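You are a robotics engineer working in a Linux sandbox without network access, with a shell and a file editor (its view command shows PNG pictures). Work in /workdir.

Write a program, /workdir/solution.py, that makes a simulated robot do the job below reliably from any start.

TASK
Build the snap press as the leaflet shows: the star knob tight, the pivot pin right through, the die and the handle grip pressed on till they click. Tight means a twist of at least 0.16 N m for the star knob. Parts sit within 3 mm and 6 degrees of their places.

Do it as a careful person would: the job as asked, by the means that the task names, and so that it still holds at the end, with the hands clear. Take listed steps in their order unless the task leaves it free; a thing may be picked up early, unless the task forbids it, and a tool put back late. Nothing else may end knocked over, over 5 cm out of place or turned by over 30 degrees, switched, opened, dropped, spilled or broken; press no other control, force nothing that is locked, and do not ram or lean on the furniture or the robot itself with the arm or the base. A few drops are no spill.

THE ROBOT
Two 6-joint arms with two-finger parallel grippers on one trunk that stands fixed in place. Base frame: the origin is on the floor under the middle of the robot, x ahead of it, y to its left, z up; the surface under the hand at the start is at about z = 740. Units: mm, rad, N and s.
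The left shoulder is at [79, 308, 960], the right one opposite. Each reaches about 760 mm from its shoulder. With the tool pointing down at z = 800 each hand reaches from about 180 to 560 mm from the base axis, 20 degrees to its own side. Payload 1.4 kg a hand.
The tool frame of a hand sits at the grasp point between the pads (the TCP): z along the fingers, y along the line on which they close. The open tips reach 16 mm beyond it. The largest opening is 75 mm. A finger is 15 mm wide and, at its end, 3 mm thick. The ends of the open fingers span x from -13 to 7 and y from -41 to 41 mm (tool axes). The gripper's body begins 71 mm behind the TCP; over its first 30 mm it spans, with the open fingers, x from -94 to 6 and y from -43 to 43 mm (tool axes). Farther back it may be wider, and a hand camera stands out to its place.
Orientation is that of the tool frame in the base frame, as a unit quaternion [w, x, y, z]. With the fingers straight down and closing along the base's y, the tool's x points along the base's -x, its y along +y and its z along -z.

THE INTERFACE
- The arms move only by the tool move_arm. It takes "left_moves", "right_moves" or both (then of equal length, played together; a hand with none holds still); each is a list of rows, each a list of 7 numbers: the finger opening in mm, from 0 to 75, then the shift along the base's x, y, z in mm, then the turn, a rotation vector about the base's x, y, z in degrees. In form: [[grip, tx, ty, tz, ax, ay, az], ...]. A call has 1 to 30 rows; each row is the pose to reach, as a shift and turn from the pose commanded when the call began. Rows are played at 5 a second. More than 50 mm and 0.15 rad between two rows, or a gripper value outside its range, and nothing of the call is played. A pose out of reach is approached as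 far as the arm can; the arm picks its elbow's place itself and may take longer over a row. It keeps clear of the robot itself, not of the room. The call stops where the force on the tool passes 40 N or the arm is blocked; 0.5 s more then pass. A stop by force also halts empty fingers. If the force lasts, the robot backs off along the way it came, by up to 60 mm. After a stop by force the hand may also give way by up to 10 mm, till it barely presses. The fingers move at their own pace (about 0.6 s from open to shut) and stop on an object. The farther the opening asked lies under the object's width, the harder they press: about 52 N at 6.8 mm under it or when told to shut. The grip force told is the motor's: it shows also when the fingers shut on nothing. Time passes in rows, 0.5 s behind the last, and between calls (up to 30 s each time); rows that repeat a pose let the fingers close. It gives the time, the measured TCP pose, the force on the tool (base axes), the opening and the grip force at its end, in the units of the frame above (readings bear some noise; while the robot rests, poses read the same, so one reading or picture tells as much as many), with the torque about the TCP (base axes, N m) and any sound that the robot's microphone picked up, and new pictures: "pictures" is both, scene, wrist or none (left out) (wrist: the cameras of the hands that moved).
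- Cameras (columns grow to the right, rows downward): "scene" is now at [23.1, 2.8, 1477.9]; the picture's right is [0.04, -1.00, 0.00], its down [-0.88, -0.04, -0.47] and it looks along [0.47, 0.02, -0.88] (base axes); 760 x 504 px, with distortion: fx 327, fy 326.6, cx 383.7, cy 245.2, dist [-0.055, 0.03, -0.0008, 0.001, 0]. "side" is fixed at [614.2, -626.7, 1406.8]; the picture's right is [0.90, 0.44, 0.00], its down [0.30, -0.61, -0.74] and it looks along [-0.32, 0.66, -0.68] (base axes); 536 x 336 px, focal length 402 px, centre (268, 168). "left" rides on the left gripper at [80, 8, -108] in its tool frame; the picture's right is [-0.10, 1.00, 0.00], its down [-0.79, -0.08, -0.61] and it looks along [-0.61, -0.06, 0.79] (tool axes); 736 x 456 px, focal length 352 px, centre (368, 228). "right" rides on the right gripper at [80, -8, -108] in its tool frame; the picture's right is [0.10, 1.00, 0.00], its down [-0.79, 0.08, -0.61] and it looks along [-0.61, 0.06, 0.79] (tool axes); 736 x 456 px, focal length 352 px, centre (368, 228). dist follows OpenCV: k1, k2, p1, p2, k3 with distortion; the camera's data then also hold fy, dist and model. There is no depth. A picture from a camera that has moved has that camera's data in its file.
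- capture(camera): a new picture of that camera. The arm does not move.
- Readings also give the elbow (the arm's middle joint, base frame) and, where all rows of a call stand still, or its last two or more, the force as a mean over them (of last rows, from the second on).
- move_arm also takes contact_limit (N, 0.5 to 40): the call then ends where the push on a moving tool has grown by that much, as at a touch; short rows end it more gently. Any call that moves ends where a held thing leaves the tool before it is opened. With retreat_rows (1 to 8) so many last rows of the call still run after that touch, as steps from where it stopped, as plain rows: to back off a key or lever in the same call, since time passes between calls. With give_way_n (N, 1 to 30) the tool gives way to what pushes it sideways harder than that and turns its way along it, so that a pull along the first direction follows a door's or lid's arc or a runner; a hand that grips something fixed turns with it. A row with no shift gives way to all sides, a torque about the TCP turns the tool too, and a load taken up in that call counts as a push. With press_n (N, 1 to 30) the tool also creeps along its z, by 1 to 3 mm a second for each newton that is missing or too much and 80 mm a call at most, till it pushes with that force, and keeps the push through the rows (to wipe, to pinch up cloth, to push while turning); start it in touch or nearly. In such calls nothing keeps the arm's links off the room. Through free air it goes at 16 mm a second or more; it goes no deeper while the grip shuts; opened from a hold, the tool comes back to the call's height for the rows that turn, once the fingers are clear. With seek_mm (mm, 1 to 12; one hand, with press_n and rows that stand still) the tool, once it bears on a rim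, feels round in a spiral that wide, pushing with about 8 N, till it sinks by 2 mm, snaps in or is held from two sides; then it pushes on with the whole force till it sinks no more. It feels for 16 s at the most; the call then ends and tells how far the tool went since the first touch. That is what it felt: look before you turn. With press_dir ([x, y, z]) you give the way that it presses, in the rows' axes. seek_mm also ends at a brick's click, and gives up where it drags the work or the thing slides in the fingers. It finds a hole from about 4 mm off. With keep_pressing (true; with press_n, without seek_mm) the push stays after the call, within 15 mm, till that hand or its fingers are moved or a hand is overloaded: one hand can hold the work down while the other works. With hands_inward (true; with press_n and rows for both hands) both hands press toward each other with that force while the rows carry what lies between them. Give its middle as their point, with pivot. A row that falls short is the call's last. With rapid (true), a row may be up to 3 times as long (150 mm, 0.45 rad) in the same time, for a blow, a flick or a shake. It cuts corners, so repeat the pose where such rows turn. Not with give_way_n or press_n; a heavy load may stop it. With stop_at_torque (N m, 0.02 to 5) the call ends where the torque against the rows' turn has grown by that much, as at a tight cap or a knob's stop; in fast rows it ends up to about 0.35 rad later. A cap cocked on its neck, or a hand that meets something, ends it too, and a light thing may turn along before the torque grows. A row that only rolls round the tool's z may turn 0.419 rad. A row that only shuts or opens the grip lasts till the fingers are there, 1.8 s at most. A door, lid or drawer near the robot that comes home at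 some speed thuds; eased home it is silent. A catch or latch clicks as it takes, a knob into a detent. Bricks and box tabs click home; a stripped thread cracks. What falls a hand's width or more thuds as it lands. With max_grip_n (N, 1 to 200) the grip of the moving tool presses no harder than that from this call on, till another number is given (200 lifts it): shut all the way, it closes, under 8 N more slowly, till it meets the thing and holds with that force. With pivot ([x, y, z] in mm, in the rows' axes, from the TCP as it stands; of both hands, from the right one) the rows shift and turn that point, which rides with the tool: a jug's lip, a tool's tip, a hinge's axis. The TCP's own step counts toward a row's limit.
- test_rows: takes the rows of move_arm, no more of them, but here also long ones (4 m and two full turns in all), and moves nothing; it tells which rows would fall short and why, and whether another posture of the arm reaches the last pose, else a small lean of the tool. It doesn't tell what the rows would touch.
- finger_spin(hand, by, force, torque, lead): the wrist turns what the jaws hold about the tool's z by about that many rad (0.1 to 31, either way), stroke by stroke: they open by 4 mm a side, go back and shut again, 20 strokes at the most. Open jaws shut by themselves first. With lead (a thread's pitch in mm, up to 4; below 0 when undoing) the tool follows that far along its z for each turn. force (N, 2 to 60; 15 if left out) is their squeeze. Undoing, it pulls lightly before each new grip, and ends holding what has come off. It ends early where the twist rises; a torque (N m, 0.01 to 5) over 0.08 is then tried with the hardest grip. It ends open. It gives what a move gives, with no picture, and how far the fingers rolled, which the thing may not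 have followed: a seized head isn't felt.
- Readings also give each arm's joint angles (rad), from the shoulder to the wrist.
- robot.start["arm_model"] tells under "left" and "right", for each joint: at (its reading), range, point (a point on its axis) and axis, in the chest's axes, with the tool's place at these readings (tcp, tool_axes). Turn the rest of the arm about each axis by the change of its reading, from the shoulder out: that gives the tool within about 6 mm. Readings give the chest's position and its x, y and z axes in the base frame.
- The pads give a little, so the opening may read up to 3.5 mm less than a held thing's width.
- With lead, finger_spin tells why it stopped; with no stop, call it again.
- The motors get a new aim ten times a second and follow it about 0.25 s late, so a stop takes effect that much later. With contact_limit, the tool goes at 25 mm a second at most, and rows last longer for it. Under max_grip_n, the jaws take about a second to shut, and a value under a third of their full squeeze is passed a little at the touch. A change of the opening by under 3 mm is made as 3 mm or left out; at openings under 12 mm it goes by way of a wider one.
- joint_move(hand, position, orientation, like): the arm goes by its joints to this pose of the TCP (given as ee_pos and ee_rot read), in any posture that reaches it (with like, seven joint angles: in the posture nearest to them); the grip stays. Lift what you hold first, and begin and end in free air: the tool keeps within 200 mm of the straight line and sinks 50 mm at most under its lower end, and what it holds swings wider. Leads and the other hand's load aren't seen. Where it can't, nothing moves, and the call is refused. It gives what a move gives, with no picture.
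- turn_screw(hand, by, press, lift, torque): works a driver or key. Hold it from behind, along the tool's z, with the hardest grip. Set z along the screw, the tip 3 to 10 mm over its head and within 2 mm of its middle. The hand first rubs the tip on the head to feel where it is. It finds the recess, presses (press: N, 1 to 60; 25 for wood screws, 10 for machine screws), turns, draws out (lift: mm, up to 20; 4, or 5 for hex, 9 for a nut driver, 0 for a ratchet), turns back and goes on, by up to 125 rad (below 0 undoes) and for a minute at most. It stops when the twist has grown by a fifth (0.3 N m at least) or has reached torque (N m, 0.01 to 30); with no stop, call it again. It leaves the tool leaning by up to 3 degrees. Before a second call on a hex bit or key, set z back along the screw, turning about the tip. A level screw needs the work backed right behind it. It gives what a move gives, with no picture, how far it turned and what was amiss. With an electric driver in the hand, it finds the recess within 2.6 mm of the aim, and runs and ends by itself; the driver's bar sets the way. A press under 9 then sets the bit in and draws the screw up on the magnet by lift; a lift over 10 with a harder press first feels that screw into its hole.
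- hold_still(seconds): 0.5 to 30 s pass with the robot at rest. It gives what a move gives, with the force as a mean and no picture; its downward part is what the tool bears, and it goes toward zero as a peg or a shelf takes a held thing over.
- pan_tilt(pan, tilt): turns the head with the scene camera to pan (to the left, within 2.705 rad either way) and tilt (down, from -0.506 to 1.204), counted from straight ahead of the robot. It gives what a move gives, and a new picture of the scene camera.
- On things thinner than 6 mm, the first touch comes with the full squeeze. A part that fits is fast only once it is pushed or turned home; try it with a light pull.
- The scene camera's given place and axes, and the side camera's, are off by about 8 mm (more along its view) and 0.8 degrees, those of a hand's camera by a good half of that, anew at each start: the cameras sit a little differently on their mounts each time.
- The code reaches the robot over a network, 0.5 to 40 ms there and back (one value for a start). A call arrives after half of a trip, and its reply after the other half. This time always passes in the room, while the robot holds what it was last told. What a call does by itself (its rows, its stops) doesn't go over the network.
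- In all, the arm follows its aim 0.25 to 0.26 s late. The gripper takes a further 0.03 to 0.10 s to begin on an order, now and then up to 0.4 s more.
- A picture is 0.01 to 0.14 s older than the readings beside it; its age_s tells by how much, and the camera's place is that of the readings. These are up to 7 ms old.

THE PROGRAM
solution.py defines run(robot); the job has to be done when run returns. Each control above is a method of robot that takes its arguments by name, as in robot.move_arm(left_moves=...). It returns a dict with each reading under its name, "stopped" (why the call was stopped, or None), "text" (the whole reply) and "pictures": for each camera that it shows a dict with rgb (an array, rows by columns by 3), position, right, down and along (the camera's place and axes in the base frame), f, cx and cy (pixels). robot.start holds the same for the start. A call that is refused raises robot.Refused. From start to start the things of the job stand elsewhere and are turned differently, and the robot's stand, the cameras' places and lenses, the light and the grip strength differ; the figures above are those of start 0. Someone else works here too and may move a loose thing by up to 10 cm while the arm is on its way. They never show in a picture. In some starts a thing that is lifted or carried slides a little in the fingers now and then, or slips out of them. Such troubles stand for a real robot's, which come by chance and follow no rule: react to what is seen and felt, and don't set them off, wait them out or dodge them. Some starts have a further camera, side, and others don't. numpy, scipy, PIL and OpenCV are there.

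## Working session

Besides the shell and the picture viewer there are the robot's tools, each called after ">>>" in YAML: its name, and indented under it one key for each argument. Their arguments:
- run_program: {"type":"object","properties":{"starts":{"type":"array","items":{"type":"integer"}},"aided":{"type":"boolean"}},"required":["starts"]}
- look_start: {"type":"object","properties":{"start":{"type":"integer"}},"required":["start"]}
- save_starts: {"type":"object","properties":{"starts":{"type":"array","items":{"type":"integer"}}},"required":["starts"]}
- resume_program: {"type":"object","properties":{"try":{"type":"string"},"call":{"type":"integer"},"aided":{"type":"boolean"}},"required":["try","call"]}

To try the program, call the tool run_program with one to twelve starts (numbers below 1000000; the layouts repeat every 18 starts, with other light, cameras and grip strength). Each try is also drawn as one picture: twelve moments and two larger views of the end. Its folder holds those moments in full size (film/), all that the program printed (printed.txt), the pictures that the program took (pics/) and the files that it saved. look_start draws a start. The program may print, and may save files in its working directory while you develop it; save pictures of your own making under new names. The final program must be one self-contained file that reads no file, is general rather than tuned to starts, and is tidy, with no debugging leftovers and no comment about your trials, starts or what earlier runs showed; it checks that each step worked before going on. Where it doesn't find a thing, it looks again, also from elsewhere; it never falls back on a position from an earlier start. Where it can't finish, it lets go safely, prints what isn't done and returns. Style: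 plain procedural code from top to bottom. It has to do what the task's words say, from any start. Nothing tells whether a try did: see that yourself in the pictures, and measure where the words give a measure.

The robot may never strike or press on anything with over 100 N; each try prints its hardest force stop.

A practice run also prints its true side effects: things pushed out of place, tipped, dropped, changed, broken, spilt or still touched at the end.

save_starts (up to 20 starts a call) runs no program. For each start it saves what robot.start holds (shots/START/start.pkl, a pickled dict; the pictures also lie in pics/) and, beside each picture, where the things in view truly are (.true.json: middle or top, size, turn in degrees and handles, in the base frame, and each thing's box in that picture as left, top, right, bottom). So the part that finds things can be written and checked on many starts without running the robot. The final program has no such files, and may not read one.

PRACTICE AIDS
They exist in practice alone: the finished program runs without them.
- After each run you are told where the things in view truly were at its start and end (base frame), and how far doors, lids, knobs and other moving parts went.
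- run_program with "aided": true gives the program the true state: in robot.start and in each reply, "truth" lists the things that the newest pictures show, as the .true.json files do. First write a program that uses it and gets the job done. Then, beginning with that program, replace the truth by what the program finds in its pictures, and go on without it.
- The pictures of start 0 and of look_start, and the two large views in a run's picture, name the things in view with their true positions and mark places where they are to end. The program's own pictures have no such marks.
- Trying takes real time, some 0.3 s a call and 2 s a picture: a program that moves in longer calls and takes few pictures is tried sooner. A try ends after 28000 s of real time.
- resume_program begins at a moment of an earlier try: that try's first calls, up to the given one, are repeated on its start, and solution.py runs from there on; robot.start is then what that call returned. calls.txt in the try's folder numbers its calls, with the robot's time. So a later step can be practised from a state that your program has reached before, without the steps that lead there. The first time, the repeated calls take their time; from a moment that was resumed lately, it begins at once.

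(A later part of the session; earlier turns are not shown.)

```bash
cd /workdir && cat src/j_grasp.py src/k_hold.py src/k_room.py
```

```text
# ------------------------------------------------------------------ choosing grasps

# Faces to hold a part by: a frame whose y is the line of closing, the width there, and the x and z ranges.
HOLDS = {
    'die': [(np.eye(4), 22, (0, 0), (14, 21))],
    'head': [(shift(0, 62, 0), 28, (-12, 12), (40, 80)), (rz(90), 30, (52, 72), (40, 82)), (rz(90), 38, (25, 95), (8, 24))],
    'knob': [(np.eye(4), 31, (0, 0), (12, 19))],
    'spring': [(np.eye(4), 28, (0, 0), (6, 13))],
    'ram': [(np.eye(4), 29, (0, 0), (83, 87)), (np.eye(4), 16.2, (0, 0), (62, 76))],
    'lever': [(rz(90), 11.4, (22, 54), (-2, 8)), (rx(90), 24, (0, 0), (-54, -24))] * 2
             + [(LENGTHWISE @ rz(a), 10.9, (0, 0), (82, 98)) for a in range(0, 180, 20)],
    'pin': [(np.eye(4), 15, (0, 0), (41, 48)), (np.eye(4), 7.4, (0, 0), (10, 28))],
    'grip': [(np.eye(4), 23, (0, 0), (4, 85)), (np.eye(4), 23, (0, 0), (85, 93))],
}
# For each part, in the order of fitting: what takes it, its place there, how far it goes in from the first touch,
# how far short of its place the fingers are to let go of it, how far short and aside it may then seem, and their push in N.
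SEATS = {
    'die': dict(on='base', T=shift(0, 40, 18.3), entry=11, short=3, within=6.5, aside=4, push=4),
    'head': dict(on='base', T=shift(0, -60, 85), entry=28, short=0, within=3.5, aside=4, push=4),
    'knob': dict(on='base', T=shift(0, -60, 115), entry=15, short=7.5, within=10.5, aside=6, push=3),
    'spring': dict(on='head', T=shift(0, 100, 30), entry=4, short=0, within=2, aside=3, push=1.5),
    'ram': dict(on='head', T=shift(0, 100, -30), entry=64, short=2, within=8, aside=5, push=6),
    'lever': dict(on='head', T=shift(0, 62, 73), entry=26, short=.5, within=3, aside=3.5, push=1),
    'pin': dict(on='head', T=shift(21.5, 62, 73) @ ry(-90), entry=36.5, short=12, within=16, aside=4, push=3),
    'grip': dict(on='lever', T=shift(0, 75.6, 0) @ LENGTHWISE, entry=44, short=0, within=25, aside=10, push=3),
}
HOLDERS = {name: [PARTS[name]['cradle']] for name in ('ram', 'pin')}      # cradles that a part may be put into
PAD = np.array([(x, 0, z) for x, z in zip(*grid(np.arange(-12, 4, 1.5), np.arange(-5, 12.6, 1.5))) if x > .7 * z - 13])
FACE = np.array([(x, 0, z) for x, z in zip(*grid(np.arange(-30, 6.1, 2), np.arange(-6, 15.1, 3))) if x > .93 * z - 28])
WIDER = 16


@functools.lru_cache(None)
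def grasps_of(name):
    """Ways to hold a part: tool poses in its frame, their widths, and how sure a hold each gives."""
    part, found, mirror = [(MODELS[name], np.eye(4))], [], np.array([[[1, 1, 1]], [[1, -1, 1]]])
    n = 700 if PARTS[name]['round'] else 6000 // len(HOLDS[name])
    for frame, width, across, along in HOLDS[name]:
        G = ry(rng.uniform(0, 360, n)) @ rz(rng.choice([0, 180], n))
        on_pad = np.c_[rng.uniform(-3, 1, n), np.zeros(n), rng.uniform(0, 11.5, n)]
        G[:, :3, 3] = np.c_[rng.uniform(*across, n), np.zeros(n), rng.uniform(*along, n)]
        G[:, :3, 3] -= (G[:, :3, :3] @ on_pad[..., None])[..., 0]
        G = rz(rng.uniform(0, 15, n) * PARTS[name]['round']) @ frame @ G
        fingers_ = ((FINGER_BALLS[:, :3] + [0, width / 2, 0]) * mirror).reshape(-1, 3)
        free = np.min([distance_to(part, placed(G @ shift(0, 0, back), fingers_), np.tile(FINGER_BALLS[:, 3], 2)).min(1)
                       for back in (2, -12, -30)], 0) > -.8
        G = G[free & (distance_to(part, placed(G, HAND_BALLS[:, :3]), HAND_BALLS[:, 3]).min(1) > 8)]
        G = G[distance_to(part, placed(G, ((FACE + [0, width / 2, 0]) * mirror).reshape(-1, 3))).min(1) > -.8]
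        touch = np.all([distance_to(part, placed(G, pad)) < .3 for pad in (PAD + [0, width / 2, 0]) * mirror], 0)
        share = touch / np.maximum(touch.sum(1, keepdims=True), 1)
        centre = share @ PAD
        extent = np.sum(share * norm(PAD - centre[:, None]), 1)
        overhang = norm((placed(inv(G), np.array([LOADS[name][:3]]))[:, 0] - centre) * [1, 0, 1])
        sure = ramp(extent, 1.5, 4.5) * ramp(centre[:, 2], 12.5, 8) / (1 + overhang * LOADS[name][3] / (extent + .1) / 3)
        found.append((G[sure > .25], np.full(np.sum(sure > .25), float(width)), sure[sure > .25]))
    return [np.concatenate(column) for column in zip(*found)]


def distrust(name, failed):
    """Makes the grasps that are like a failed one less likely to be chosen."""
    G, _, sure = grasps_of(name)
    sure *= .4 + .6 * ramp(norm(G[:, :3, 3] - failed[:3, 3]) / 12 + angle_between(G[:, :3, 2], failed[:3, 2]) / 30, .5, 1)


def turns_of(name):
    return rz(np.arange(0, 360, 15)) if PARTS[name]['round'] else np.eye(4)[None]


def seat_of(name):
    return state['things'][SEATS[name]['on']] @ SEATS[name]['T']


def seat_for(name, T):
    """A part's seat; for a round part, turned about its axis as the part at pose T is."""
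    seat = seat_of(name)
    M = inv(seat) @ T
    return seat @ spin(2, math.atan2(M[1, 0] - M[0, 1], M[0, 0] + M[1, 1]) * PARTS[name]['round'])


def miss_of(name):
    """How a part stands off its seat."""
    return gap(seat_for(name, state['things'][name]), state['things'][name])


def way_in(name):
    """Poses that a part passes on its way into its seat."""
    return [seat_of(name) @ shift(0, 0, height) for height in (SEATS[name]['short'], SEATS[name]['entry'] + 30)]


def way_up(T):
    return [T, shift(0, 0, 60) @ T]


def way_out(name):
    """Poses that a part passes when it is taken: straight up, or out along its seat's axis if it sits there."""
    T, miss = state['things'][name], miss_of(name)
    if norm(miss[:2]) < 7 and abs(miss[2]) < SEATS[name]['entry'] + 5 and norm(miss[3:]) < .3:
        return [T, T @ shift(0, 0, SEATS[name]['entry'] + 25 - miss[2])]
    return [T, shift(0, 0, 50) @ T]


def ease(arm, name, way, G, widths, graze=0):
    """How easily each grasp lets an arm take a part along a way and let go of it at that way's first pose.

    Gives a figure from 0 to 1 for each grasp, and the tool's pose at the best turn of a round part.
    As a last resort the hand may brush against things by up to graze mm.
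    """
    T = turns_of(name)[:, None] @ G
    tools = np.array([P @ T for P in way] + [way[0] @ T @ shift(0, 0, -back) for back in (0, 15, 45)])
    opened = np.r_[np.zeros(len(way)), [WIDER] * 3][:, None]
    q, room = joints_for(arm, tools)
    room = room.min(0) * (np.ptp(q, axis=0).max(-1) < 1.8)
    lowest = placed(tools[0], HAND_BALLS[-1:, :3])[..., 0, 2] - HAND_BALLS[-1, 3]
    score = (room > .04) * (.25 + .75 * ramp(room, .04, .35)) * (lowest > TABLE_Z) * (tools[0, ..., 2, 2] < .2)
    world, (turns, grasps) = surroundings(name), np.nonzero(score)
    for first in range(0, len(turns), 300):
        i, j = turns[first:first + 300], grasps[first:first + 300]
        gaps = clearance(arm, q[:, i, j].reshape(-1, 6), world, widths[j] + opened, alone=True).reshape(len(tools), -1).min(0)
        score[i, j] *= ramp(gaps, -graze, 2) ** (1 + graze / 2) * (.5 + .5 * ramp(gaps, 2, 4))
    return score.max(0), tools[0, score.argmax(0), np.arange(len(G))]


def overhanging(count):
    """Random poses of the lever with its shaft beyond the board's edge, where tilted fingers can roll it over."""
    near = [shift(BOARD[0], y, 0) @ rz(90) for y in range(-260, 261, 40)]
    ends = [shift(x, BOARD[k], 0) @ rz(180 * (k == 2)) for x in range(-140, 41, 15) for k in (2, 3)]
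    return rng.choice(near + ends, count) @ rz(rng.uniform(-25, 25, count)) @ shift(0, -81, 0) @ rng.choice(PARTS['lever']['rests'], count)


def spare_places(name, count, away_from=None):
    """Random poses in which a part can be put down on a free part of the board."""
    rests = [rest for rest in PARTS[name]['rests'] if name not in POINTED or rest[2, 2] < .9]
    T = rz(rng.uniform(0, 360, 40 * count)) @ np.array(rests)[rng.integers(0, len(rests), 40 * count)]
    T = T @ pose(None, -MODELS[name]['middle'])
    T[:, :2, 3] += rng.uniform((-175, -300), (60, 300), (len(T), 2))
    free = off_board(placed(T, MODELS[name]['skin']) * 1.08).max(1) == 0
    if name == 'lever':
        T[::3], free[::3] = overhanging(len(T[::3])), True
    T[:, 2, 3] -= placed(T, MODELS[name]['V'])[..., 2].min(1)
    skin = placed(T, MODELS[name]['skin'])
    free &= distance_to([(MODELS[other], P) for other, P in state['things'].items() if other != name], skin).min(1) > 25
    places = list(T[free]) if away_from is None else list(T[free & (norm(skin - away_from).min(1) > 150)])
    return places[:count] + HOLDERS.get(name, [])


def plan_carry(name, away_from=None):
    """The next carry that brings a part nearer its seat, or away from a point: the arm, the grasp, the tool's pose
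    at the part, and where to put it down for another grasp (None where it goes straight to its seat)."""
    G, widths, sure = grasps_of(name)
    arms = list(state['arms'].values())

    def options(way, among=np.ones((2, len(G)), bool), graze=0):
        score, tools = np.zeros(among.shape), np.zeros(among.shape + (4, 4))
        for k, arm in enumerate(arms):
            if among[k].any():
                score[k, among[k]], tools[k, among[k]] = ease(arm, name, way, G[among[k]], widths[among[k]], graze)
        return score, tools
    (start, tools), goal = options(way_out(name), graze=3), options(way_in(name))[0]
    routes = [(start * goal * sure * (away_from is None), None)]
    if routes[0][0].max() < .12:
        wanted = np.zeros(start.shape, bool)
        for score in (start, goal):
            wanted.flat[np.argsort(-score * sure * rng.uniform(.5, 1, score.shape), None)[:len(G) // 4]] = True
        places = spare_places(name, 25 if PARTS[name]['round'] else 120, away_from)
        there = np.array([options(way_up(T), wanted & (start + goal > 0))[0] for T in places])
        onward = (there * goal * sure).max((1, 2))
        if not (there * start).max((1, 2)) @ onward:
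            there = np.array([options(way_up(T))[0] for T in places])
            onward = (there * goal * sure).max((1, 2))
            between = np.array([(mine * there * sure).max((1, 2)) for mine in there])
            for _ in range(2):
                onward = np.maximum(onward, np.minimum(between, onward).max(1) / 10)
        routes += [(np.minimum(start * mine * sure, further) / 3 + .01 * start * mine * sure * further, T)
                   for mine, further, T in zip(there, onward, places)]
    score, place = max(routes, key=lambda route: route[0].max())
    k, j = np.unravel_index(score.argmax(), score.shape)
    note('plan', name, arms[k]['hand'], 'direct' if place is None else place[:3, 3], 'score', score[k, j], 'start', start[k, j], 'goal', goal[k, j], 'sure', sure[j], 'w', widths[j], 'lean', angle_between(-UP, tools[k, j, :3, 2]), 'best', start.max(1), goal.max(1))  #DBG
    if not score[k, j]:
        raise Setback('no way to hold the ' + name)
    return arms[k], G[j], widths[j], tools[k, j], place


# ------------------------------------------------------------------ picking up and putting down

SQUEEZE = {'spring': 15}


def hold_doubt(held, mm=1.5, degrees=2.5):
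    """A covariance for a held part's pose: it can slide and turn between the pads, but hardly across them."""
    carry = adjoint(inv(held['grasp']))
    return carry @ spread((mm, .3, mm), (.7, degrees / (3 if held['name'] == 'spring' else 1), .7)) @ carry.T


def find_slid(held, tool, pictures, far=False):
    """Fits a held part wherever it may have slid or turned between the pads; if far, wherever they would touch it."""
    model, offsets, guesses, k = MODELS[held['name']], square(5, 1)[:, [0, 2, 1]] @ tool[:3, :3].T, [], 3 if far else 1
    pads = np.array([PAD + [0, side * held['width'] / 2, 0] for side in (-1, 1)])
    for x, z, a in zip(*grid(np.arange(-k, k + 1) * 10, np.arange(-k, 2 * k + 1) * 10, np.arange(-30 * k, 30 * k + 1, 6))):
        grasp = shift(x, 0, z) @ ry(a) @ held['grasp']
        if not far or np.abs(distance_to([(model, grasp)], pads).min(1)).max() < 2.5:
            score = match(model, tool @ grasp, pictures, offsets)
            guesses.append((score.max() * (1 - abs(a) / 200 / k), pose(None, offsets[score.argmax()]) @ tool @ grasp))
    starts = [T for _, T in sorted(guesses, key=lambda guess: -guess[0])[:12]] or [tool @ held['grasp']]
    doubt = hold_doubt(held, 10, 10) + spread(.5, .3)
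    return max([fit(model, T, doubt, pictures, prior=T if far else tool @ held['grasp']) for T in starts], key=merit)


def set_grasp(arm, grasp):
    """Notes a new pose of the held part in the tool's frame."""
    held = arm['held']
    held['T'] = held['grasp'] = held['seen'] = grasp
    arm['load'] = np.r_[apply(grasp, LOADS[held['name']][:3]), LOADS[held['name']][3]]
    place_arm(arm)


def follow_slip(arm):
    """The fingers have closed farther: the part has left them, or it now hangs in them by a narrower place."""
    held, name = arm['held'], arm['held']['name']
    take_readings(state['robot'].hold_still(seconds=1.5))
    if arm['width'] < 3:
        arm.update(held=None, load=NO_LOAD)
        lose(name, fall=300)
        raise Setback('the %s has slipped from the fingers' % name)
    held.update(width=arm['width'], unsure=True)
    view = take_view(arm)
    found = find_slid(held, arm['T'], [world_shot(view, name, slack=RIGID)], far=True)
    note('far slide', keep('far', [view]), found['score'], found['count'], six(gap(arm['T'], found['T'] @ inv(held['grasp']))))  #DBG
    set_grasp(arm, inv(arm['T']) @ found['T'])
    raise Setback('the %s has slid far in the fingers' % name)


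def check_hold(arm):
    """Looks at the held part and notes if it has slid in the fingers. Gives the view."""
    held, view = arm['held'], take_view(arm)
    name, expected = held['name'], arm['T'] @ held['grasp']
    pictures = [world_shot(view, name, slack=RIGID)]
    found = max([fit(MODELS[name], T, hold_doubt(held), pictures, prior=expected) for T in (expected, state['things'][name])], key=merit)
    if found['score'] < (.8 if found['count'] > 60 else .5) * held['score']:
        slid = find_slid(held, arm['T'], pictures)
        if name not in SQUAT and max(found['score'], slid['score']) < .3:
            slid = find_slid(held, arm['T'], pictures, far=True)
        note('slid?', found['score'], slid['score'], six(gap(arm['T'], slid['T'] @ inv(held['grasp']))))  #DBG
        if merit(slid) > merit(found) and slid['score'] > found['score'] + .15 + min(apart(name, slid['T'], expected) / 150, .2):
            found = slid
            set_grasp(arm, inv(arm['T']) @ slid['T'])
    before, held['seen'] = held['seen'], inv(arm['T']) @ found['T']
    if norm(gap(inv(before), inv(held['seen']))[:3]) > 3.5 and found['score'] > .4:
        set_grasp(arm, held['seen'])
    held['score'] = max(found['score'], .45)
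    note('hold', name, keep('hold', [view]), 'w', arm['width'], 'score', found['score'], found['count'], six(gap(arm['T'], found['T'] @ inv(held['grasp']))), 'F', arm['force'])  #DBG
    return view


def pick(arm, name, G, width, T):
    """Takes a part with the tool at pose T, after a last look at it, and lifts it."""
    park(partner_of(arm))
    ready_fingers(arm, width + WIDER, max_grip_n=SQUEEZE.get(name, 200))
    if not attempt(move_to, arm, joints_for(arm, T @ shift(0, 0, -45))[0]):
        distrust(name, G)
        raise Setback('the %s has to be taken in another way' % name)
    view, P = learn_from(take_view(arm)), state['things'][name]
    mm = .7 if name == 'spring' else 2
    found = fit(MODELS[name], P, upright_doubt(name, P, (mm, mm, .5), (1, 1, 3)), [world_shot(view, name)])
    note('last look', name, keep('look', [view]), found['score'], found['count'], middle_of(name, found['T']) - middle_of(name, P))  #DBG
    try:
        if found['score'] < .19:
            raise Setback('the %s is not where it was' % name)
        state['things'][name], T = found['T'], found['T'] @ inv(P) @ T
        for back, within in ((22, 2), (5, 2), (0, 1)):
            approach(arm, T @ shift(0, 0, -back), within)
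        set_opening(arm, 0)
        note('at grasp', six(gap(T, arm['T'])), arm['force'], arm['width'])  #DBG
        if not width - 5 < arm['width'] < width + 5:
            raise Setback('the fingers missed the ' + name)
    except Setback:
        if found['score'] > .3 or found['count'] < 15:
            distrust(name, G)
        set_opening(arm, width + WIDER)
        glide(arm, T @ shift(0, 0, -55))
        lose(name)
        raise
    grasp = inv(G @ step(gap(T, arm['T']) * [1, 0, 1, 0, 1, 0]))
    arm['held'] = dict(name=name, taken=grasp, width=width, score=.55, unsure=False)
    set_grasp(arm, grasp)
    glide(arm, way_out(name)[1] @ inv(grasp))
    check_hold(arm)


def let_go(arm):
    """Opens the fingers and draws them back."""
    arm['load'] = NO_LOAD
    glide(arm, arm['T'])
    width, arm['held'] = arm['held']['width'], None
    set_opening(arm, width + WIDER)
    glide(arm, arm['T'] @ shift(0, 0, -45))


def best_turn(arm, way):
    """The pose at the start of a way, turned so that the arm reaches it best with the part as it is held."""
    held = arm['held']
    score, tools = ease(arm, held['name'], way, inv(held['T'])[None], np.array([held['width']]))
    return tools[0] @ held['T'], score[0]


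def put_down(arm, place):
    """Sets the held part down: at a place if that can be done, else where the fingers least stand in the way."""
    name, lift = arm['held']['name'], 0
    place, score = (None, 0) if place is None else best_turn(arm, way_up(place))
    for lift in () if score else (0, 5, 12, 25):
        options = [best_turn(arm, way_up(shift(0, 0, lift) @ T)) for T in spare_places(name, 150)]
        place, score = max(options, key=lambda option: option[1])
        if score:
            break
    if not score:
        raise Setback('there is no place to put the %s down' % name)
    note('put down', name, place[:3, 3], score, lift)  #DBG
    park(partner_of(arm))
    move_to(arm, joints_for(arm, way_up(place)[1] @ inv(arm['held']['T']))[0])
    learn_from(check_hold(arm))
    T, ground = place @ inv(arm['held']['seen']), pose(None, place[:3, 3])
    for height in (60, 46):
        approach(arm, shift(0, 0, height) @ T, 1.5)
    if feed(arm, ground, inv(ground) @ T, 33, 7, -12 - lift, 1.5) > 10:
        glide(arm, shift(0, 0, 60) @ T)
        raise Setback('something is in the way of the ' + name)
    note('down', six(gap(place, state['things'][name])), arm['force'])  #DBG
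    place = shift(0, 0, -lift) @ place
    let_go(arm)
    state['things'][name] = place
    found = fit_resting(name, place, [world_shot(take_view(arm), name)])
    note('lies', found['worth'], six(gap(place, found['T'])))  #DBG
    state['things'][name] = found['T']
    if found['worth'] < .3:
        lose(name)


# ------------------------------------------------------------------ parts that no hand can take

def within_reach(name, way):
    """How easily a part can be taken along a way, from 0 to 1."""
    G, widths, sure = grasps_of(name)
    return max(np.max(ease(arm, name, way, G, widths, graze=3)[0] * sure) for arm in state['arms'].values())


def plan_nudge(name, way):
    """An arm, and its tool's pose just behind a part, for pushing that along a way with closed fingers; or None."""
    T, n, options = state['things'][name], 4000, []
    centre, skin, ahead = apply(T, LOADS[name][:3]), apply(T, MODELS[name]['skin']), unit(way)
    balls, across = np.vstack([FINGER_BALLS, FINGER_BALLS * [1, -1, 1, 1]]), np.cross(UP, ahead)
    for arm in state['arms'].values():
        tools = facing(bearing(arm, centre) + rng.uniform(-60, 60, n), rng.uniform(0, 70, n)) @ rz(rng.uniform(-110, 110, n))
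        tools[:, :3, 3] = centre - ahead * (np.max((centre - skin) @ ahead) + 15) - 14 * tools[:, :3, 2]
        tools[:, 2, 3] += skin[:, 2].min() + rng.uniform(7, 13, n) - centre[2]
        for share in (.7, .7, .7, .7, 0):
            away = distance_to([(MODELS[name], T)], placed(tools, balls[:, :3]), balls[:, 3])
            touch = placed(tools, balls[:, :3])[np.arange(n), away.argmin(1)] - centre
            tools[:, :3, 3] += share * (np.outer(away.min(1) - 4.5, ahead) - np.outer(touch @ across, across))
        q, room = joints_for(arm, np.array([tools, tools @ shift(0, 0, -40), pose(None, way) @ tools]))
        in_line = (np.abs(away.min(1) - 4.5) < 1.5) & (np.abs(touch @ across) < 3) & (touch @ ahead < 0)
        cost = touch[:, 2] / 40 + tools[:, 2, 2] - ramp(room.min(0), 0, .3)
        for k in sorted(np.nonzero(in_line & (room.min(0) > .03) & (np.ptp(q, axis=0).max(1) < 1.8))[0], key=cost.take)[:400]:
            if min(*clearance(arm, q[:2, k], surroundings(), 0, alone=True), *clearance(arm, q[2, k], surroundings(name), 0, alone=True)) > 3:
                options.append((cost[k], arm, tools[k]))
                break
    return min(options, key=lambda option: option[0])[1:] if options else None


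def nudge(name):
    """Pushes a part to where it can be taken, but no farther from the board."""
    T, skin = state['things'][name], apply(state['things'][name], MODELS[name]['skin'])
    ways = [length * rz(angle)[:3, 0] for angle, length in zip(*grid(np.arange(0, 360, 30), [35, 60]))]
    ways = [way for way in ways if off_board(middle_of(name, T) + way) < off_board(middle_of(name, T)) + 1
            and distance_to(surroundings(name), np.linspace(skin, skin + way, 8) + UP).min() > -1.5]
    gains = [max(within_reach(name, way_up(pose(None, way - 5 * unit(way)) @ T)) - .1, 0) / norm(way) ** .3 for way in ways]
    for k in np.argsort(gains)[::-1]:
        plan = gains[k] and plan_nudge(name, ways[k])
        if plan:
            break
    else:
        raise Setback('no hand gets at the ' + name)
    arm, start = plan
    note('nudge', name, arm['hand'], ways[k], gains[k], start[:3, 2], start[:3, 3] - middle_of(name, T))  #DBG
    park(partner_of(arm))
    ready_fingers(arm, 0, max_grip_n=200)
    move_to(arm, joints_for(arm, start @ shift(0, 0, -40))[0])
    learn_from(take_view(arm))
    approach(arm, start @ shift(0, 0, -15), 2)
    try:
        for share in np.linspace(0, 1, 7):
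            approach(arm, pose(None, share * ways[k]) @ start, 4 if share else 1.5)
    finally:
        state['things'][name] = pose(None, arm['T'][:3, 3] - start[:3, 3]) @ T
        glide(arm, shift(0, 0, 45) @ arm['T'])
        lose(name)


def make_room(name):
    """Makes a part easier to get at, by taking away a neighbour that is in the way or by nudging it."""
    things, here = state['things'], middle_of(name, state['things'][name])
    for other in [other for other in PARTS if other != name and other in things]:
        if norm(middle_of(other, things[other]) - here) < 200 and norm(miss_of(other)[:3]) > 20:
            T = things.pop(other)
            freed = within_reach(name, way_out(name)) > .05
            things[other] = T
            if freed and within_reach(other, way_out(other)):
                arm, G, width, T, place = plan_carry(other, away_from=here)
                pick(arm, other, G, width, T)
                put_down(arm, place)
                return
    nudge(name)
```

```bash
cd /workdir && cat src/l_insert.py src/m_knob.py
```

```text
# ------------------------------------------------------------------ putting parts into their seats

LATERAL = [0, 1, 3, 4, 5]
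CLICKING = ('die', 'grip')
GUIDED = ('ram', 'pin')      # parts that their bore keeps in line
SPRINGINESS = .4      # the push in N for each mm that the tool is ordered beyond what it touches
SPIRAL = np.array([[r * math.cos(a), r * math.sin(a)] for r, a in zip(np.sqrt(np.arange(20)), np.sqrt(np.arange(20)) * 4)])
PLAY = {'head': (.5, .5, 1.5), 'lever': (2, 1, 2.5)}      # degrees by which these can turn in their seats
FINGERTIPS = np.array(grid([-5.5, 5], [-2.3, 2.3], [14.5])).T


def viewpoints(arm, point, near, far, n=5000):
    """Joint angles and camera poses, at random, from which a hand's camera shows a point."""
    turned = facing(bearing(arm, point) + rng.uniform(-90, 90, n), rng.uniform(-10, 90, n), rng.uniform(-40, 40, n))
    T = viewing_poses(arm, point, turned @ rz(rng.uniform(-90, 90, n)), rng.uniform(near, far, n), rng.uniform(-.7, .7, n))
    q, room = joints_for(arm, T)
    q, T = q[room > .12], T[room > .12]
    free = clearance(arm, q, surroundings(), 12) > 16
    return q[free], T[free] @ arm['mount']


def watch(arm, name, T, eye=None, others=(), landmark=None):
    """Brings a hand's camera to where it shows a part at pose T and what takes it (or a landmark), from another side than an eye.

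    It keeps out of the way of the other arm at the joint angles listed in others.
    """
    other, point, landmark = partner_of(arm), T[:3, 3] if others else middle_of(name, T), landmark or SEATS[name]['on']
    q, cameras = viewpoints(arm, point, 140, 340)
    for beside in others:
        free = clearance(arm, q, [], 12, beside=beside) > 12
        q, cameras = q[free], cameras[free]

    def across(eyes):
        sight = apply(inv(T), eyes) - apply(inv(T), point)
        both, sideways = [np.einsum('...i,...j', v, v) for v in (unit(sight), unit(np.cross(sight, UP)))]
        return (.7 * sideways * PARTS[name]['round'] + .3 * (np.eye(3) - both)) / norm(sight)[..., None, None] ** 2
    blur = np.linalg.inv(across(cameras[:, :3, 3]) + (5e-6 * np.eye(3) if eye is None else across(eye)) + 1e-8 * np.eye(3))
    sharp = 1 / (blur[:, 0, 0] + blur[:, 1, 1] + .2 * blur[:, 2, 2])
    world, view = [(MODELS[thing], P) for thing, P in state['things'].items() if thing != name], take_view(arm)
    world.append((fingers(round(other['width'])), T @ inv(other['held']['T']) if other['held'] else other['T']))

    def shown(k, thing, P):
        own = fingers(12), cameras[k] @ inv(arm['mount'])
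        picture = shot(view, cameras[k], RIGID, [item for item in world if item[1] is not P] + [own])
        return len(outline(view, MODELS[thing], picture['look'] @ P, picture['others'])['X'])

    def worth(k):
        anchor = shown(k, landmark, state['things'][landmark])
        return shown(k, name, T) * norm(cameras[k, :3, 3] - point) * sharp[k] ** .5 * ramp(anchor, -20, 120)
    ready_fingers(arm, 12)
    for k in sorted(np.argsort(-sharp)[:60], key=worth)[:-7:-1]:
        try:
            move_to(arm, q[k])
            note('watch', cameras[k, :3, 3] - point, 'own', eye is not None and eye - point, len(q))  #DBG
            return
        except Setback:
            continue
    raise Setback('the %s camera finds no place to watch from' % arm['hand'])


def anchored(picture, model, T):
    """A picture whose camera's pose has been corrected on a thing that stands at pose T, and how well that thing shows in it."""
    carry = adjoint(inv(picture['look'] @ T))
    doubt, fixed = carry @ picture['slack'] @ carry.T + spread(1, .3), [dict(picture, slack=RIGID)]
    found = fit(model, T, doubt, fixed, WIDE[1:])
    if found['score'] < .55 and found['count'] > 80:
        starts = [(T, WIDE)] + [(pose(None, 4 * side * axis) @ T, WIDE[1:]) for axis in picture['look'][:3, :3] for side in (-1, 1)]
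        other = max([fit(model, start, doubt, fixed, rounds, T) for start, rounds in starts], key=merit)
        found = other if other['score'] > max(.48, 1.15 * found['score']) and other['count'] > 80 else found
    note('   anchor', picture['view'].get('hand'), found['score'], found['count'], six(gap(T, found['T'])))  #DBG
    picture = dict(picture, support=found['each'][0]['support'])
    if found['score'] < .3 or found['count'] < 40:
        return picture
    look = picture['look'] @ found['T'] @ inv(T)
    carry = adjoint(look @ T)
    return dict(picture, look=look, slack=carry @ (found['doubt'] * 2 + spread(.15, .05)) @ carry.T)


def weakest(found):
    """The least share of a fit's outline that any one picture bears out."""
    return min([each['support'].mean() for each in found['each'] if len(each['support']) > 14], default=0)


def follow_slide(arm, found, tool, pictures):
    """Notes if a fit shows that the held part has slid in the fingers; in place of a poor fit, it looks for a better one."""
    held, better = arm['held'], False
    if weakest(found) < max(.33, .6 * held['score']):
        slid = find_slid(held, tool, pictures)
        note('slid2?', found['score'], weakest(found), slid['score'], weakest(slid), six(gap(tool, slid['T'] @ inv(held['grasp']))))  #DBG
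        better = merit(slid) > 1.2 * merit(found)
        found = slid if better else found
    grasp = arm['mount'] @ found['each'][0]['T']
    if better or weakest(found) > .33 and apart(held['name'], grasp, held['grasp']) > 3.5:
        note('new grasp', six(gap(inv(held['grasp']), inv(grasp))))  #DBG
        held['grasp'] = held['seen'] = grasp
    return found


def measure(name, views, arm=None):
    """Fits a part near its seat in pictures that are first tied to the base, and then to what takes the part.

    If an arm holds the part, the first view is that arm's.
    """
    things = state['things']
    pictures = [world_shot(view, 'base', slack=camera_doubt(view) * 2 + spread(1, .2)) for view in views]
    pictures = [anchored(picture, MODELS['base'], things['base']) for picture in pictures]
    support = np.concatenate([picture['support'] for picture in pictures])
    if len(support) > 90 and support.mean() < .12:
        raise Setback('the press is not where it was')

    def showing(thing):
        return [dict(world_shot(p['view'], thing, camera=inv(p['look'])), slack=p['slack']) for p in pictures]
    for thing in ['head'] * (name not in ('die', 'head')) + ['lever'] * (name == 'grip' and not state['clicked']):
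        seat, shown, degrees = seat_of(thing), showing(thing), PLAY[thing]
        starts = [(things[thing], NEAR[1:]), (seat, WIDE[1:])] + [(seat @ rz(yaw * degrees[2]), NEAR[1:]) for yaw in (-1, 0, 1)]
        found = max([fit(MODELS[thing], start, spread(.5, degrees), shown, rounds, seat) for start, rounds in starts], key=merit)
        note('   receiver', thing, found['score'], found['count'], six(gap(seat_of(thing), found['T'])))  #DBG
        if found['score'] > .35 and found['count'] > 50:
            things[thing] = found['T']
            pictures = [anchored(picture, MODELS[thing], things[thing]) for picture in showing(thing)]
    T, tool = things[name], arm and inv(arm['mount'] @ pictures[0]['look'])
    if arm:
        prior, taken, carry = tool @ arm['held']['grasp'], tool @ arm['held']['taken'], adjoint(inv(pictures[0]['look'] @ T))
        doubt = hold_doubt(arm['held']) + carry @ pictures[0]['slack'] @ carry.T
        starts = [(T, NEAR, prior), (prior, NEAR, prior), (taken, NEAR, taken)]
    else:
        if name in GUIDED and is_in(name, 1):
            prior, doubt = seat_for(name, T) @ shift(0, 0, miss_of(name)[2]), spread((.5, .5, 3), .8)
        else:
            prior, doubt = T, upright_doubt(name, T, *((1, 1) if name == 'spring' else (2.5, 2.5)))
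        starts = [(prior, NEAR, prior), (prior, WIDE[1:], prior), (seat_for(name, T), NEAR, prior)]
    found = max([fit(MODELS[name], start, doubt, showing(name), rounds, prior) for start, rounds, prior in starts], key=merit)
    if arm:
        found = follow_slide(arm, found, tool, showing(name))
    note('measure', name, keep('measure', views, T, found['T']), found['score'], [len(e['support']) for e in found['each']], np.array([e['support'].mean() for e in found['each'] if len(e['support'])]), 'by', six(gap(T, found['T'])), 'seat', six(gap(seat_of(name), found['T'] @ inv(seat_for(name, found['T'])) @ seat_of(name))), 'sd', np.sqrt(np.diag(found['doubt'])[:3]))  #DBG
    return found


def eye_of(arm):
    return apply(arm['T'], arm['mount'][:3, 3])


def locate_held(arm, way=None):
    """Finds with both cameras where the held part is, and tells whether they show it.

    Given the arm's joint angles along its way, the other hand looks from two sides and keeps off that way.
    """
    name, other = arm['held']['name'], partner_of(arm)
    views = [take_view(arm), take_view(other)]
    if way:
        watch(other, name, state['things'][name], eye_of(other), way)
        views.append(take_view(other))
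    found = measure(name, views, arm)
    if found['score'] < .25 or weakest(found) < .14:
        return False
    arm['held']['T'] = inv(arm['T']) @ found['T']
    place_arm(arm)
    return True


def line_up(arm, name, height):
    """Holds a part in line with its seat, at some height over it."""
    for _ in range(4):
        approach(arm, seat_for(name, state['things'][name]) @ shift(0, 0, height) @ inv(arm['held']['T']), 1.2)
        before = state['things'][name]
        if not locate_held(arm):
            raise Setback('the cameras do not show the %s in the hand' % name)
        change = gap(before, state['things'][name])
        if norm(change[:3]) < 1.5 and norm(change[3:]) < 2 * DEG:
            return


def feed(arm, seat, grasp, touch, inside, goal, most, steer=(), counter=lambda force: None):
    """Feeds a part down its seat's axis, with the tool at pose grasp in the part's frame.

    Above the height touch it learns how far the tool trails its order; any more lag than that is a push.
    Above the height inside the part is kept in line, and felt round in a spiral (over a slot, to and fro) if it stalls;
    below, only the axes to steer are. The feed ends at the height goal, at a click or at the most force. Gives the height then.
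    """
    def miss():
        return gap(seat, arm['T'] @ inv(grasp))
    order, clicked = gap(seat, commanded(arm) @ inv(grasp)), state['clicked']
    spiral = list(np.diff(SPIRAL, axis=0) * ((1.5, 0) if 1 in steer and 0 not in steer else 1))
    start = miss()[2]
    trails = start - order[2] + 4
    for _ in range(90):
        height = miss()[2]
        if touch < height < start - 2.5:
            trails = min(height - order[2], (trails + height - order[2]) / 2 + 1)
        push = (height - order[2] - trails - 2) * SPRINGINESS
        note('   feed', six(miss()), 'trails', trails, 'f', push, 'F', arm['force'] @ seat[:3, :3], 'w', arm['width'], len(spiral))  #DBG
        if state['clicked'] > clicked or height < goal or (push > most if height < inside else not spiral):
            break
        if height > inside and push > min(most, 2):
            order[:2] += spiral.pop(0)
        else:
            axes = list(steer if height < inside else LATERAL) if push < 0 else []
            order[axes] -= .6 * miss()[axes]
            order[2] -= 2.5 if height > inside or most < 3 and height < 6 else 5
        aim = order.copy()
        aim[2] = max(order[2], height - trails - 4)
        force = (aim[2] - order[2]) * SPRINGINESS
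        if bear(arm, [seat @ step(aim) @ grasp], -force * seat[:3, 2], apply(seat, UP * height), other_aim=counter(force))['stopped']:
            break
    for _ in range(2):
        order[2] = max(order[2], miss()[2] - trails + 1.5)
        bear(arm, [seat @ step(order) @ grasp], np.zeros(3), seat[:3, 3], other_aim=counter(0))
    note('   eased', six(miss()), arm['force'] @ seat[:3, :3])  #DBG
    return miss()[2]


def hook_over(arm, seat, grasp):
    """Sets the spring down askew, draws its low side against the boss and rights it, so that it slips over."""
    def askew(side, share=1.):
        return rz(side) @ shift(2.2 * share, 0, 0) @ ry(11 * share) @ rz(-side) @ grasp
    sides = np.arange(0, 360, 30)
    q, room = joints_for(arm, seat @ shift(0, 0, 2) @ askew(sides))
    side = sides[np.minimum(clearance(arm, q, surroundings('spring'), arm['width']), 50 * room).argmax()]
    approach(arm, seat @ shift(0, 0, 18) @ askew(side), 1.2)
    feed(arm, seat, askew(side), 8, 8, -4, 1.2, LATERAL)
    inward = -(seat @ rz(side))[:3, 0]
    for shares, force in (([1, 1], -2 * UP), ([1, 1, 1, .8, .6, .4, .2, 0, 0], 2.5 * (inward - UP)), ([0, 0], -2.5 * UP)):
        bear(arm, [seat @ askew(side, share) for share in shares], force, seat[:3, 3])
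        note('   hook', side, six(gap(seat, arm['T'] @ inv(grasp))), arm['force'])  #DBG
    glide(arm, arm['T'])


def is_in(name, slack=0.):
    """Whether a part sits as deep and as straight as it has to when the fingers let go of it."""
    miss = miss_of(name)
    aside = norm(miss[:2]) < SEATS[name]['aside'] + slack and (name != 'lever' or abs(miss[1]) < 1.3 + slack * .4)
    return aside and miss[2] < SEATS[name]['within'] + slack and norm(miss[3:]) < (6 + 3 * slack) * DEG


def insert(arm):
    """Carries the held part to its seat and feeds it in; draws it out again if it does not get there."""
    name, held = arm['held']['name'], arm['held']
    entry, short, push = (SEATS[name][key] for key in ('entry', 'short', 'push'))
    inside, goal = entry - 4.5, short if name in ('ram', 'lever', 'pin') else -5
    seat = best_turn(arm, way_in(name))[0] @ shift(0, 0, -short)
    tools = [seat @ shift(0, 0, height) @ inv(held['T']) for height in (short, entry + 5, entry + 30)]
    move_to(arm, joints_for(arm, tools[2])[0])
    way = list(joints_for(arm, np.array([T @ shift(0, 0, -back) for T in tools for back in (0, 45)]))[0])
    watch(partner_of(arm), name, tools[1] @ held['T'], apply(tools[1], arm['mount'][:3, 3]), way)
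    try:
        locate_held(arm)
        line_up(arm, name, entry + 22)
        for _ in range(4):
            height = entry + 10 if miss_of(name)[2] > inside - 12 else miss_of(name)[2] + 14
            line_up(arm, name, height)
            locate_held(arm, way)
            seat, touch = seat_for(name, state['things'][name]), entry + 1 if height > entry else height - 9
            if name == 'spring':
                hook_over(arm, seat, inv(held['T']))
            else:
                feed(arm, seat, inv(held['T']), touch, inside, goal, push, (1, 3) * (name == 'lever'))
            locate_held(arm)
            if is_in(name):
                for _ in range(2):
                    if name == 'grip' and not state['clicked']:
                        press_grip(arm)
                return
        raise Setback('the %s does not go in' % name)
    except Setback:
        if arm['held'] and state['clicked'] and name in CLICKING:
            return
        if arm['held']:
            glide(arm, tools[2])
        raise


def fingertip_grasp(face, *without, arms=None):
    """An arm, and its tool's pose in the frame of a face, for pushing along the face's -z with closed fingertips."""
    n, options = 3000, []
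    tips = rz(rng.uniform(0, 360, n)) @ ry(rng.uniform(0, 50, n)) @ rz(rng.uniform(0, 360, n)) @ DOWN @ shift(0, 0, -14)
    corners = placed(tips, FINGERTIPS)
    tips[:, :3, 3] -= corners[np.arange(n), corners[..., 2].argmin(1)] * [.7, .7, 1]
    for arm in arms or state['arms'].values():
        q, room = joints_for(arm, np.array([face @ shift(0, 0, z) @ tips for z in (0, 35)]))
        k = np.nonzero(room.min(0) > .1)[0][:600]
        if len(k):
            gaps = clearance(arm, q[:, k].reshape(-1, 6), surroundings(*without), 0, alone=not arms).reshape(2, -1).min(0)
            score = (gaps > 3) * ramp(gaps, -5, 10) * ramp(room.min(0)[k], -.1, .4) * tips[k, 2, 2] ** 2
            options.append((score.max(), arm, tips[k[score.argmax()]]))
    score, arm, tip = max(options, key=lambda option: option[0], default=(0, None, None))
    if not score:
        raise Setback('no hand reaches there to push')
    note('fingertip', arm['hand'], score, angle_between(-UP, tip[:3, 2]))  #DBG
    return arm, tip


def bring_fingertips(arm, face, tip, gap_):
    """Takes the closed fingertips to just before a face."""
    ready_fingers(arm, 0, max_grip_n=200)
    move_to(arm, joints_for(arm, face @ shift(0, 0, 25) @ tip)[0])
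    learn_from(take_view(arm))
    approach(arm, face @ shift(0, 0, gap_) @ tip, 1.2)


def push_home(name, most):
    """Pushes a part along its axis with closed fingertips on its end, with up to a force."""
    face, out = seat_of(name) @ shift(0, 0, MODELS[name]['V'][:, 2].max()), max(miss_of(name)[2], 0)
    arm, tip = fingertip_grasp(face, name)
    park(partner_of(arm))
    bring_fingertips(arm, face @ shift(0, 0, out), tip, 9)
    height = feed(arm, face, tip, out + 2, out + 2, -25 if most > 5 else -2.5, most)
    state['things'][name] = seat_for(name, state['things'][name]) @ shift(0, 0, np.clip(height, 0, out))
    glide(arm, face @ shift(0, 0, out + 25) @ tip)


def press_grip(arm):
    """Pushes the held grip on till it clicks, while the other hand holds the press against it."""
    back = state['things']['head'] @ shift(0, 48, 73) @ rx(90)
    other, tip = fingertip_grasp(back, 'head', 'lever', arms=[partner_of(arm)])
    bring_fingertips(other, back, tip, 3)
    resting, grasp, height = commanded(other), inv(arm['held']['T']), miss_of('grip')[2]

    def counter(force):
        return pushing(other, back @ shift(0, 0, -3 * (force > 0)) @ inv(back) @ resting, -force * back[:3, 2], back[:3, 3])
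    seat = state['things']['grip'] @ shift(0, 0, -height)
    approach(arm, seat @ shift(0, 0, height + 15) @ grasp, 2)
    feed(arm, seat, grasp, height + 4, 50, -30, 29, counter=counter)
    glide(other, back @ shift(0, 0, 25) @ tip)
    state['things']['lever'] = seat_of('lever')


def centre_grip(arm):
    """Swings the held grip till it stands over the middle of the base.

    Head and lever both have some play: if the head stands askew, a swing beyond the middle first draws it straight.
    """
    things, pivot = state['things'], seat_of('lever')[:3, 3]
    watch(partner_of(arm), 'grip', things['grip'], eye_of(arm), [arm['q']], 'base')
    for turn in range(4):
        if not locate_held(arm):
            return
        askew = miss_of('head')[5]
        beyond = 5 * np.sign(askew) * (turn == 0 and abs(askew) > .6 * DEG)
        aside = apply(inv(things['base']), middle_of('grip', things['grip']))[0] - beyond
        note('centre', aside + beyond, askew / DEG)  #DBG
        if abs(aside) < 1 and not beyond:
            return
        settle(arm, about(pivot, spin(2, aside / norm(middle_of('grip', things['grip']) - pivot))) @ arm['T'], .7)


# ------------------------------------------------------------------ screwing the knob down

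PITCH, THREAD = 1.25, 7.5
TWIST = .5


def plan_strokes():
    """The arm, the grasp and the azimuths with which the knob on its stud is turned best."""
    seat, world, options = seat_of('knob'), surroundings('knob'), []
    for arm in state['arms'].values():
        azimuths = bearing(arm, seat[:3, 3]) + np.arange(150, -151, -5)
        for lean in range(10, 56, 5):
            G = shift(0, 0, 16) @ facing(0, lean) @ shift(3, 0, -3)
            tools = seat @ rz(azimuths) @ G
            q, room = joints_for(arm, np.array([tools, shift(0, 0, THREAD) @ tools, tools @ shift(0, 0, -30)]))
            room = np.minimum(room.min(0), clearance(arm, q[0], world, 48, alone=True) / 15)
            for count in range(9, 26, 2):
                least = np.lib.stride_tricks.sliding_window_view(room, count).min(1)
                score = min(least.max(), .2) * count ** .5 * (1 - lean / 150)
                options.append((score, arm, G, azimuths[least.argmax():][:count]))
    return max(options, key=lambda option: option[0])[1:]


def tighten():
    """Runs the knob down with a light grip, which slips at the stop, and then tightens it with a firm one."""
    seat, (arm, G, azimuths) = seat_of('knob'), plan_strokes()
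    note('strokes', arm['hand'], azimuths[[0, -1]], angle_between(-UP, G[:3, 2]))  #DBG
    height, free, firm, twist = min(miss_of('knob')[2], THREAD), [], False, 0

    def at(azimuth):
        return seat @ shift(0, 0, max(height, 0)) @ rz(azimuth) @ G
    park(partner_of(arm))
    ready_fingers(arm, 46)
    move_to(arm, joints_for(arm, at(azimuths[0]) @ shift(0, 0, -35))[0])
    learn_from(take_view(arm))
    glide(arm, at(azimuths[0]))
    while twist < TWIST and height > -THREAD:
        set_opening(arm, 0, max_grip_n=200 if firm else 10)
        if arm['width'] < 25:
            break
        azimuth = azimuths[0] if firm else azimuths[-1]
        if not firm:
            bear(arm, [at(a) for a in azimuths], -2 * UP * (len(free) < 4), seat[:3, 3])
        while azimuth > azimuths[-1] and twist < TWIST:
            azimuth -= 1 if twist > .1 else 2.5
            follow(arm, [at(azimuth)] * 2)
            twist = arm['moment'][2] - np.median(free or .08)
            note('  firm', azimuth, twist, six(gap(at(azimuth) @ inv(G), arm['T'] @ inv(G))))  #DBG
        note('  stroke', height, arm['moment'][2], arm['width'], six(gap(at(azimuth) @ inv(G), arm['T'] @ inv(G))))  #DBG
        if len(free) < 8 and height > 3:
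            free.append(arm['moment'][2])
        height -= PITCH * (azimuths[0] - azimuth) / 360
        dragged = norm((arm['T'] - at(azimuth))[:2, 3]) > 8
        firm = arm['moment'][2] > np.median(free or .08) + .1 or dragged or height < -1.5
        glide(arm, arm['T'])
        set_opening(arm, 46)
        if twist < TWIST:
            follow(arm, [at(a) for a in azimuths[::-1]])
    set_opening(arm, 46, max_grip_n=200)
    glide(arm, arm['T'] @ shift(0, 0, -30))
    state['things']['knob'] = seat @ shift(0, 0, max(height, 0))
    if twist < TWIST:
        raise Setback('the knob does not get tight')
```

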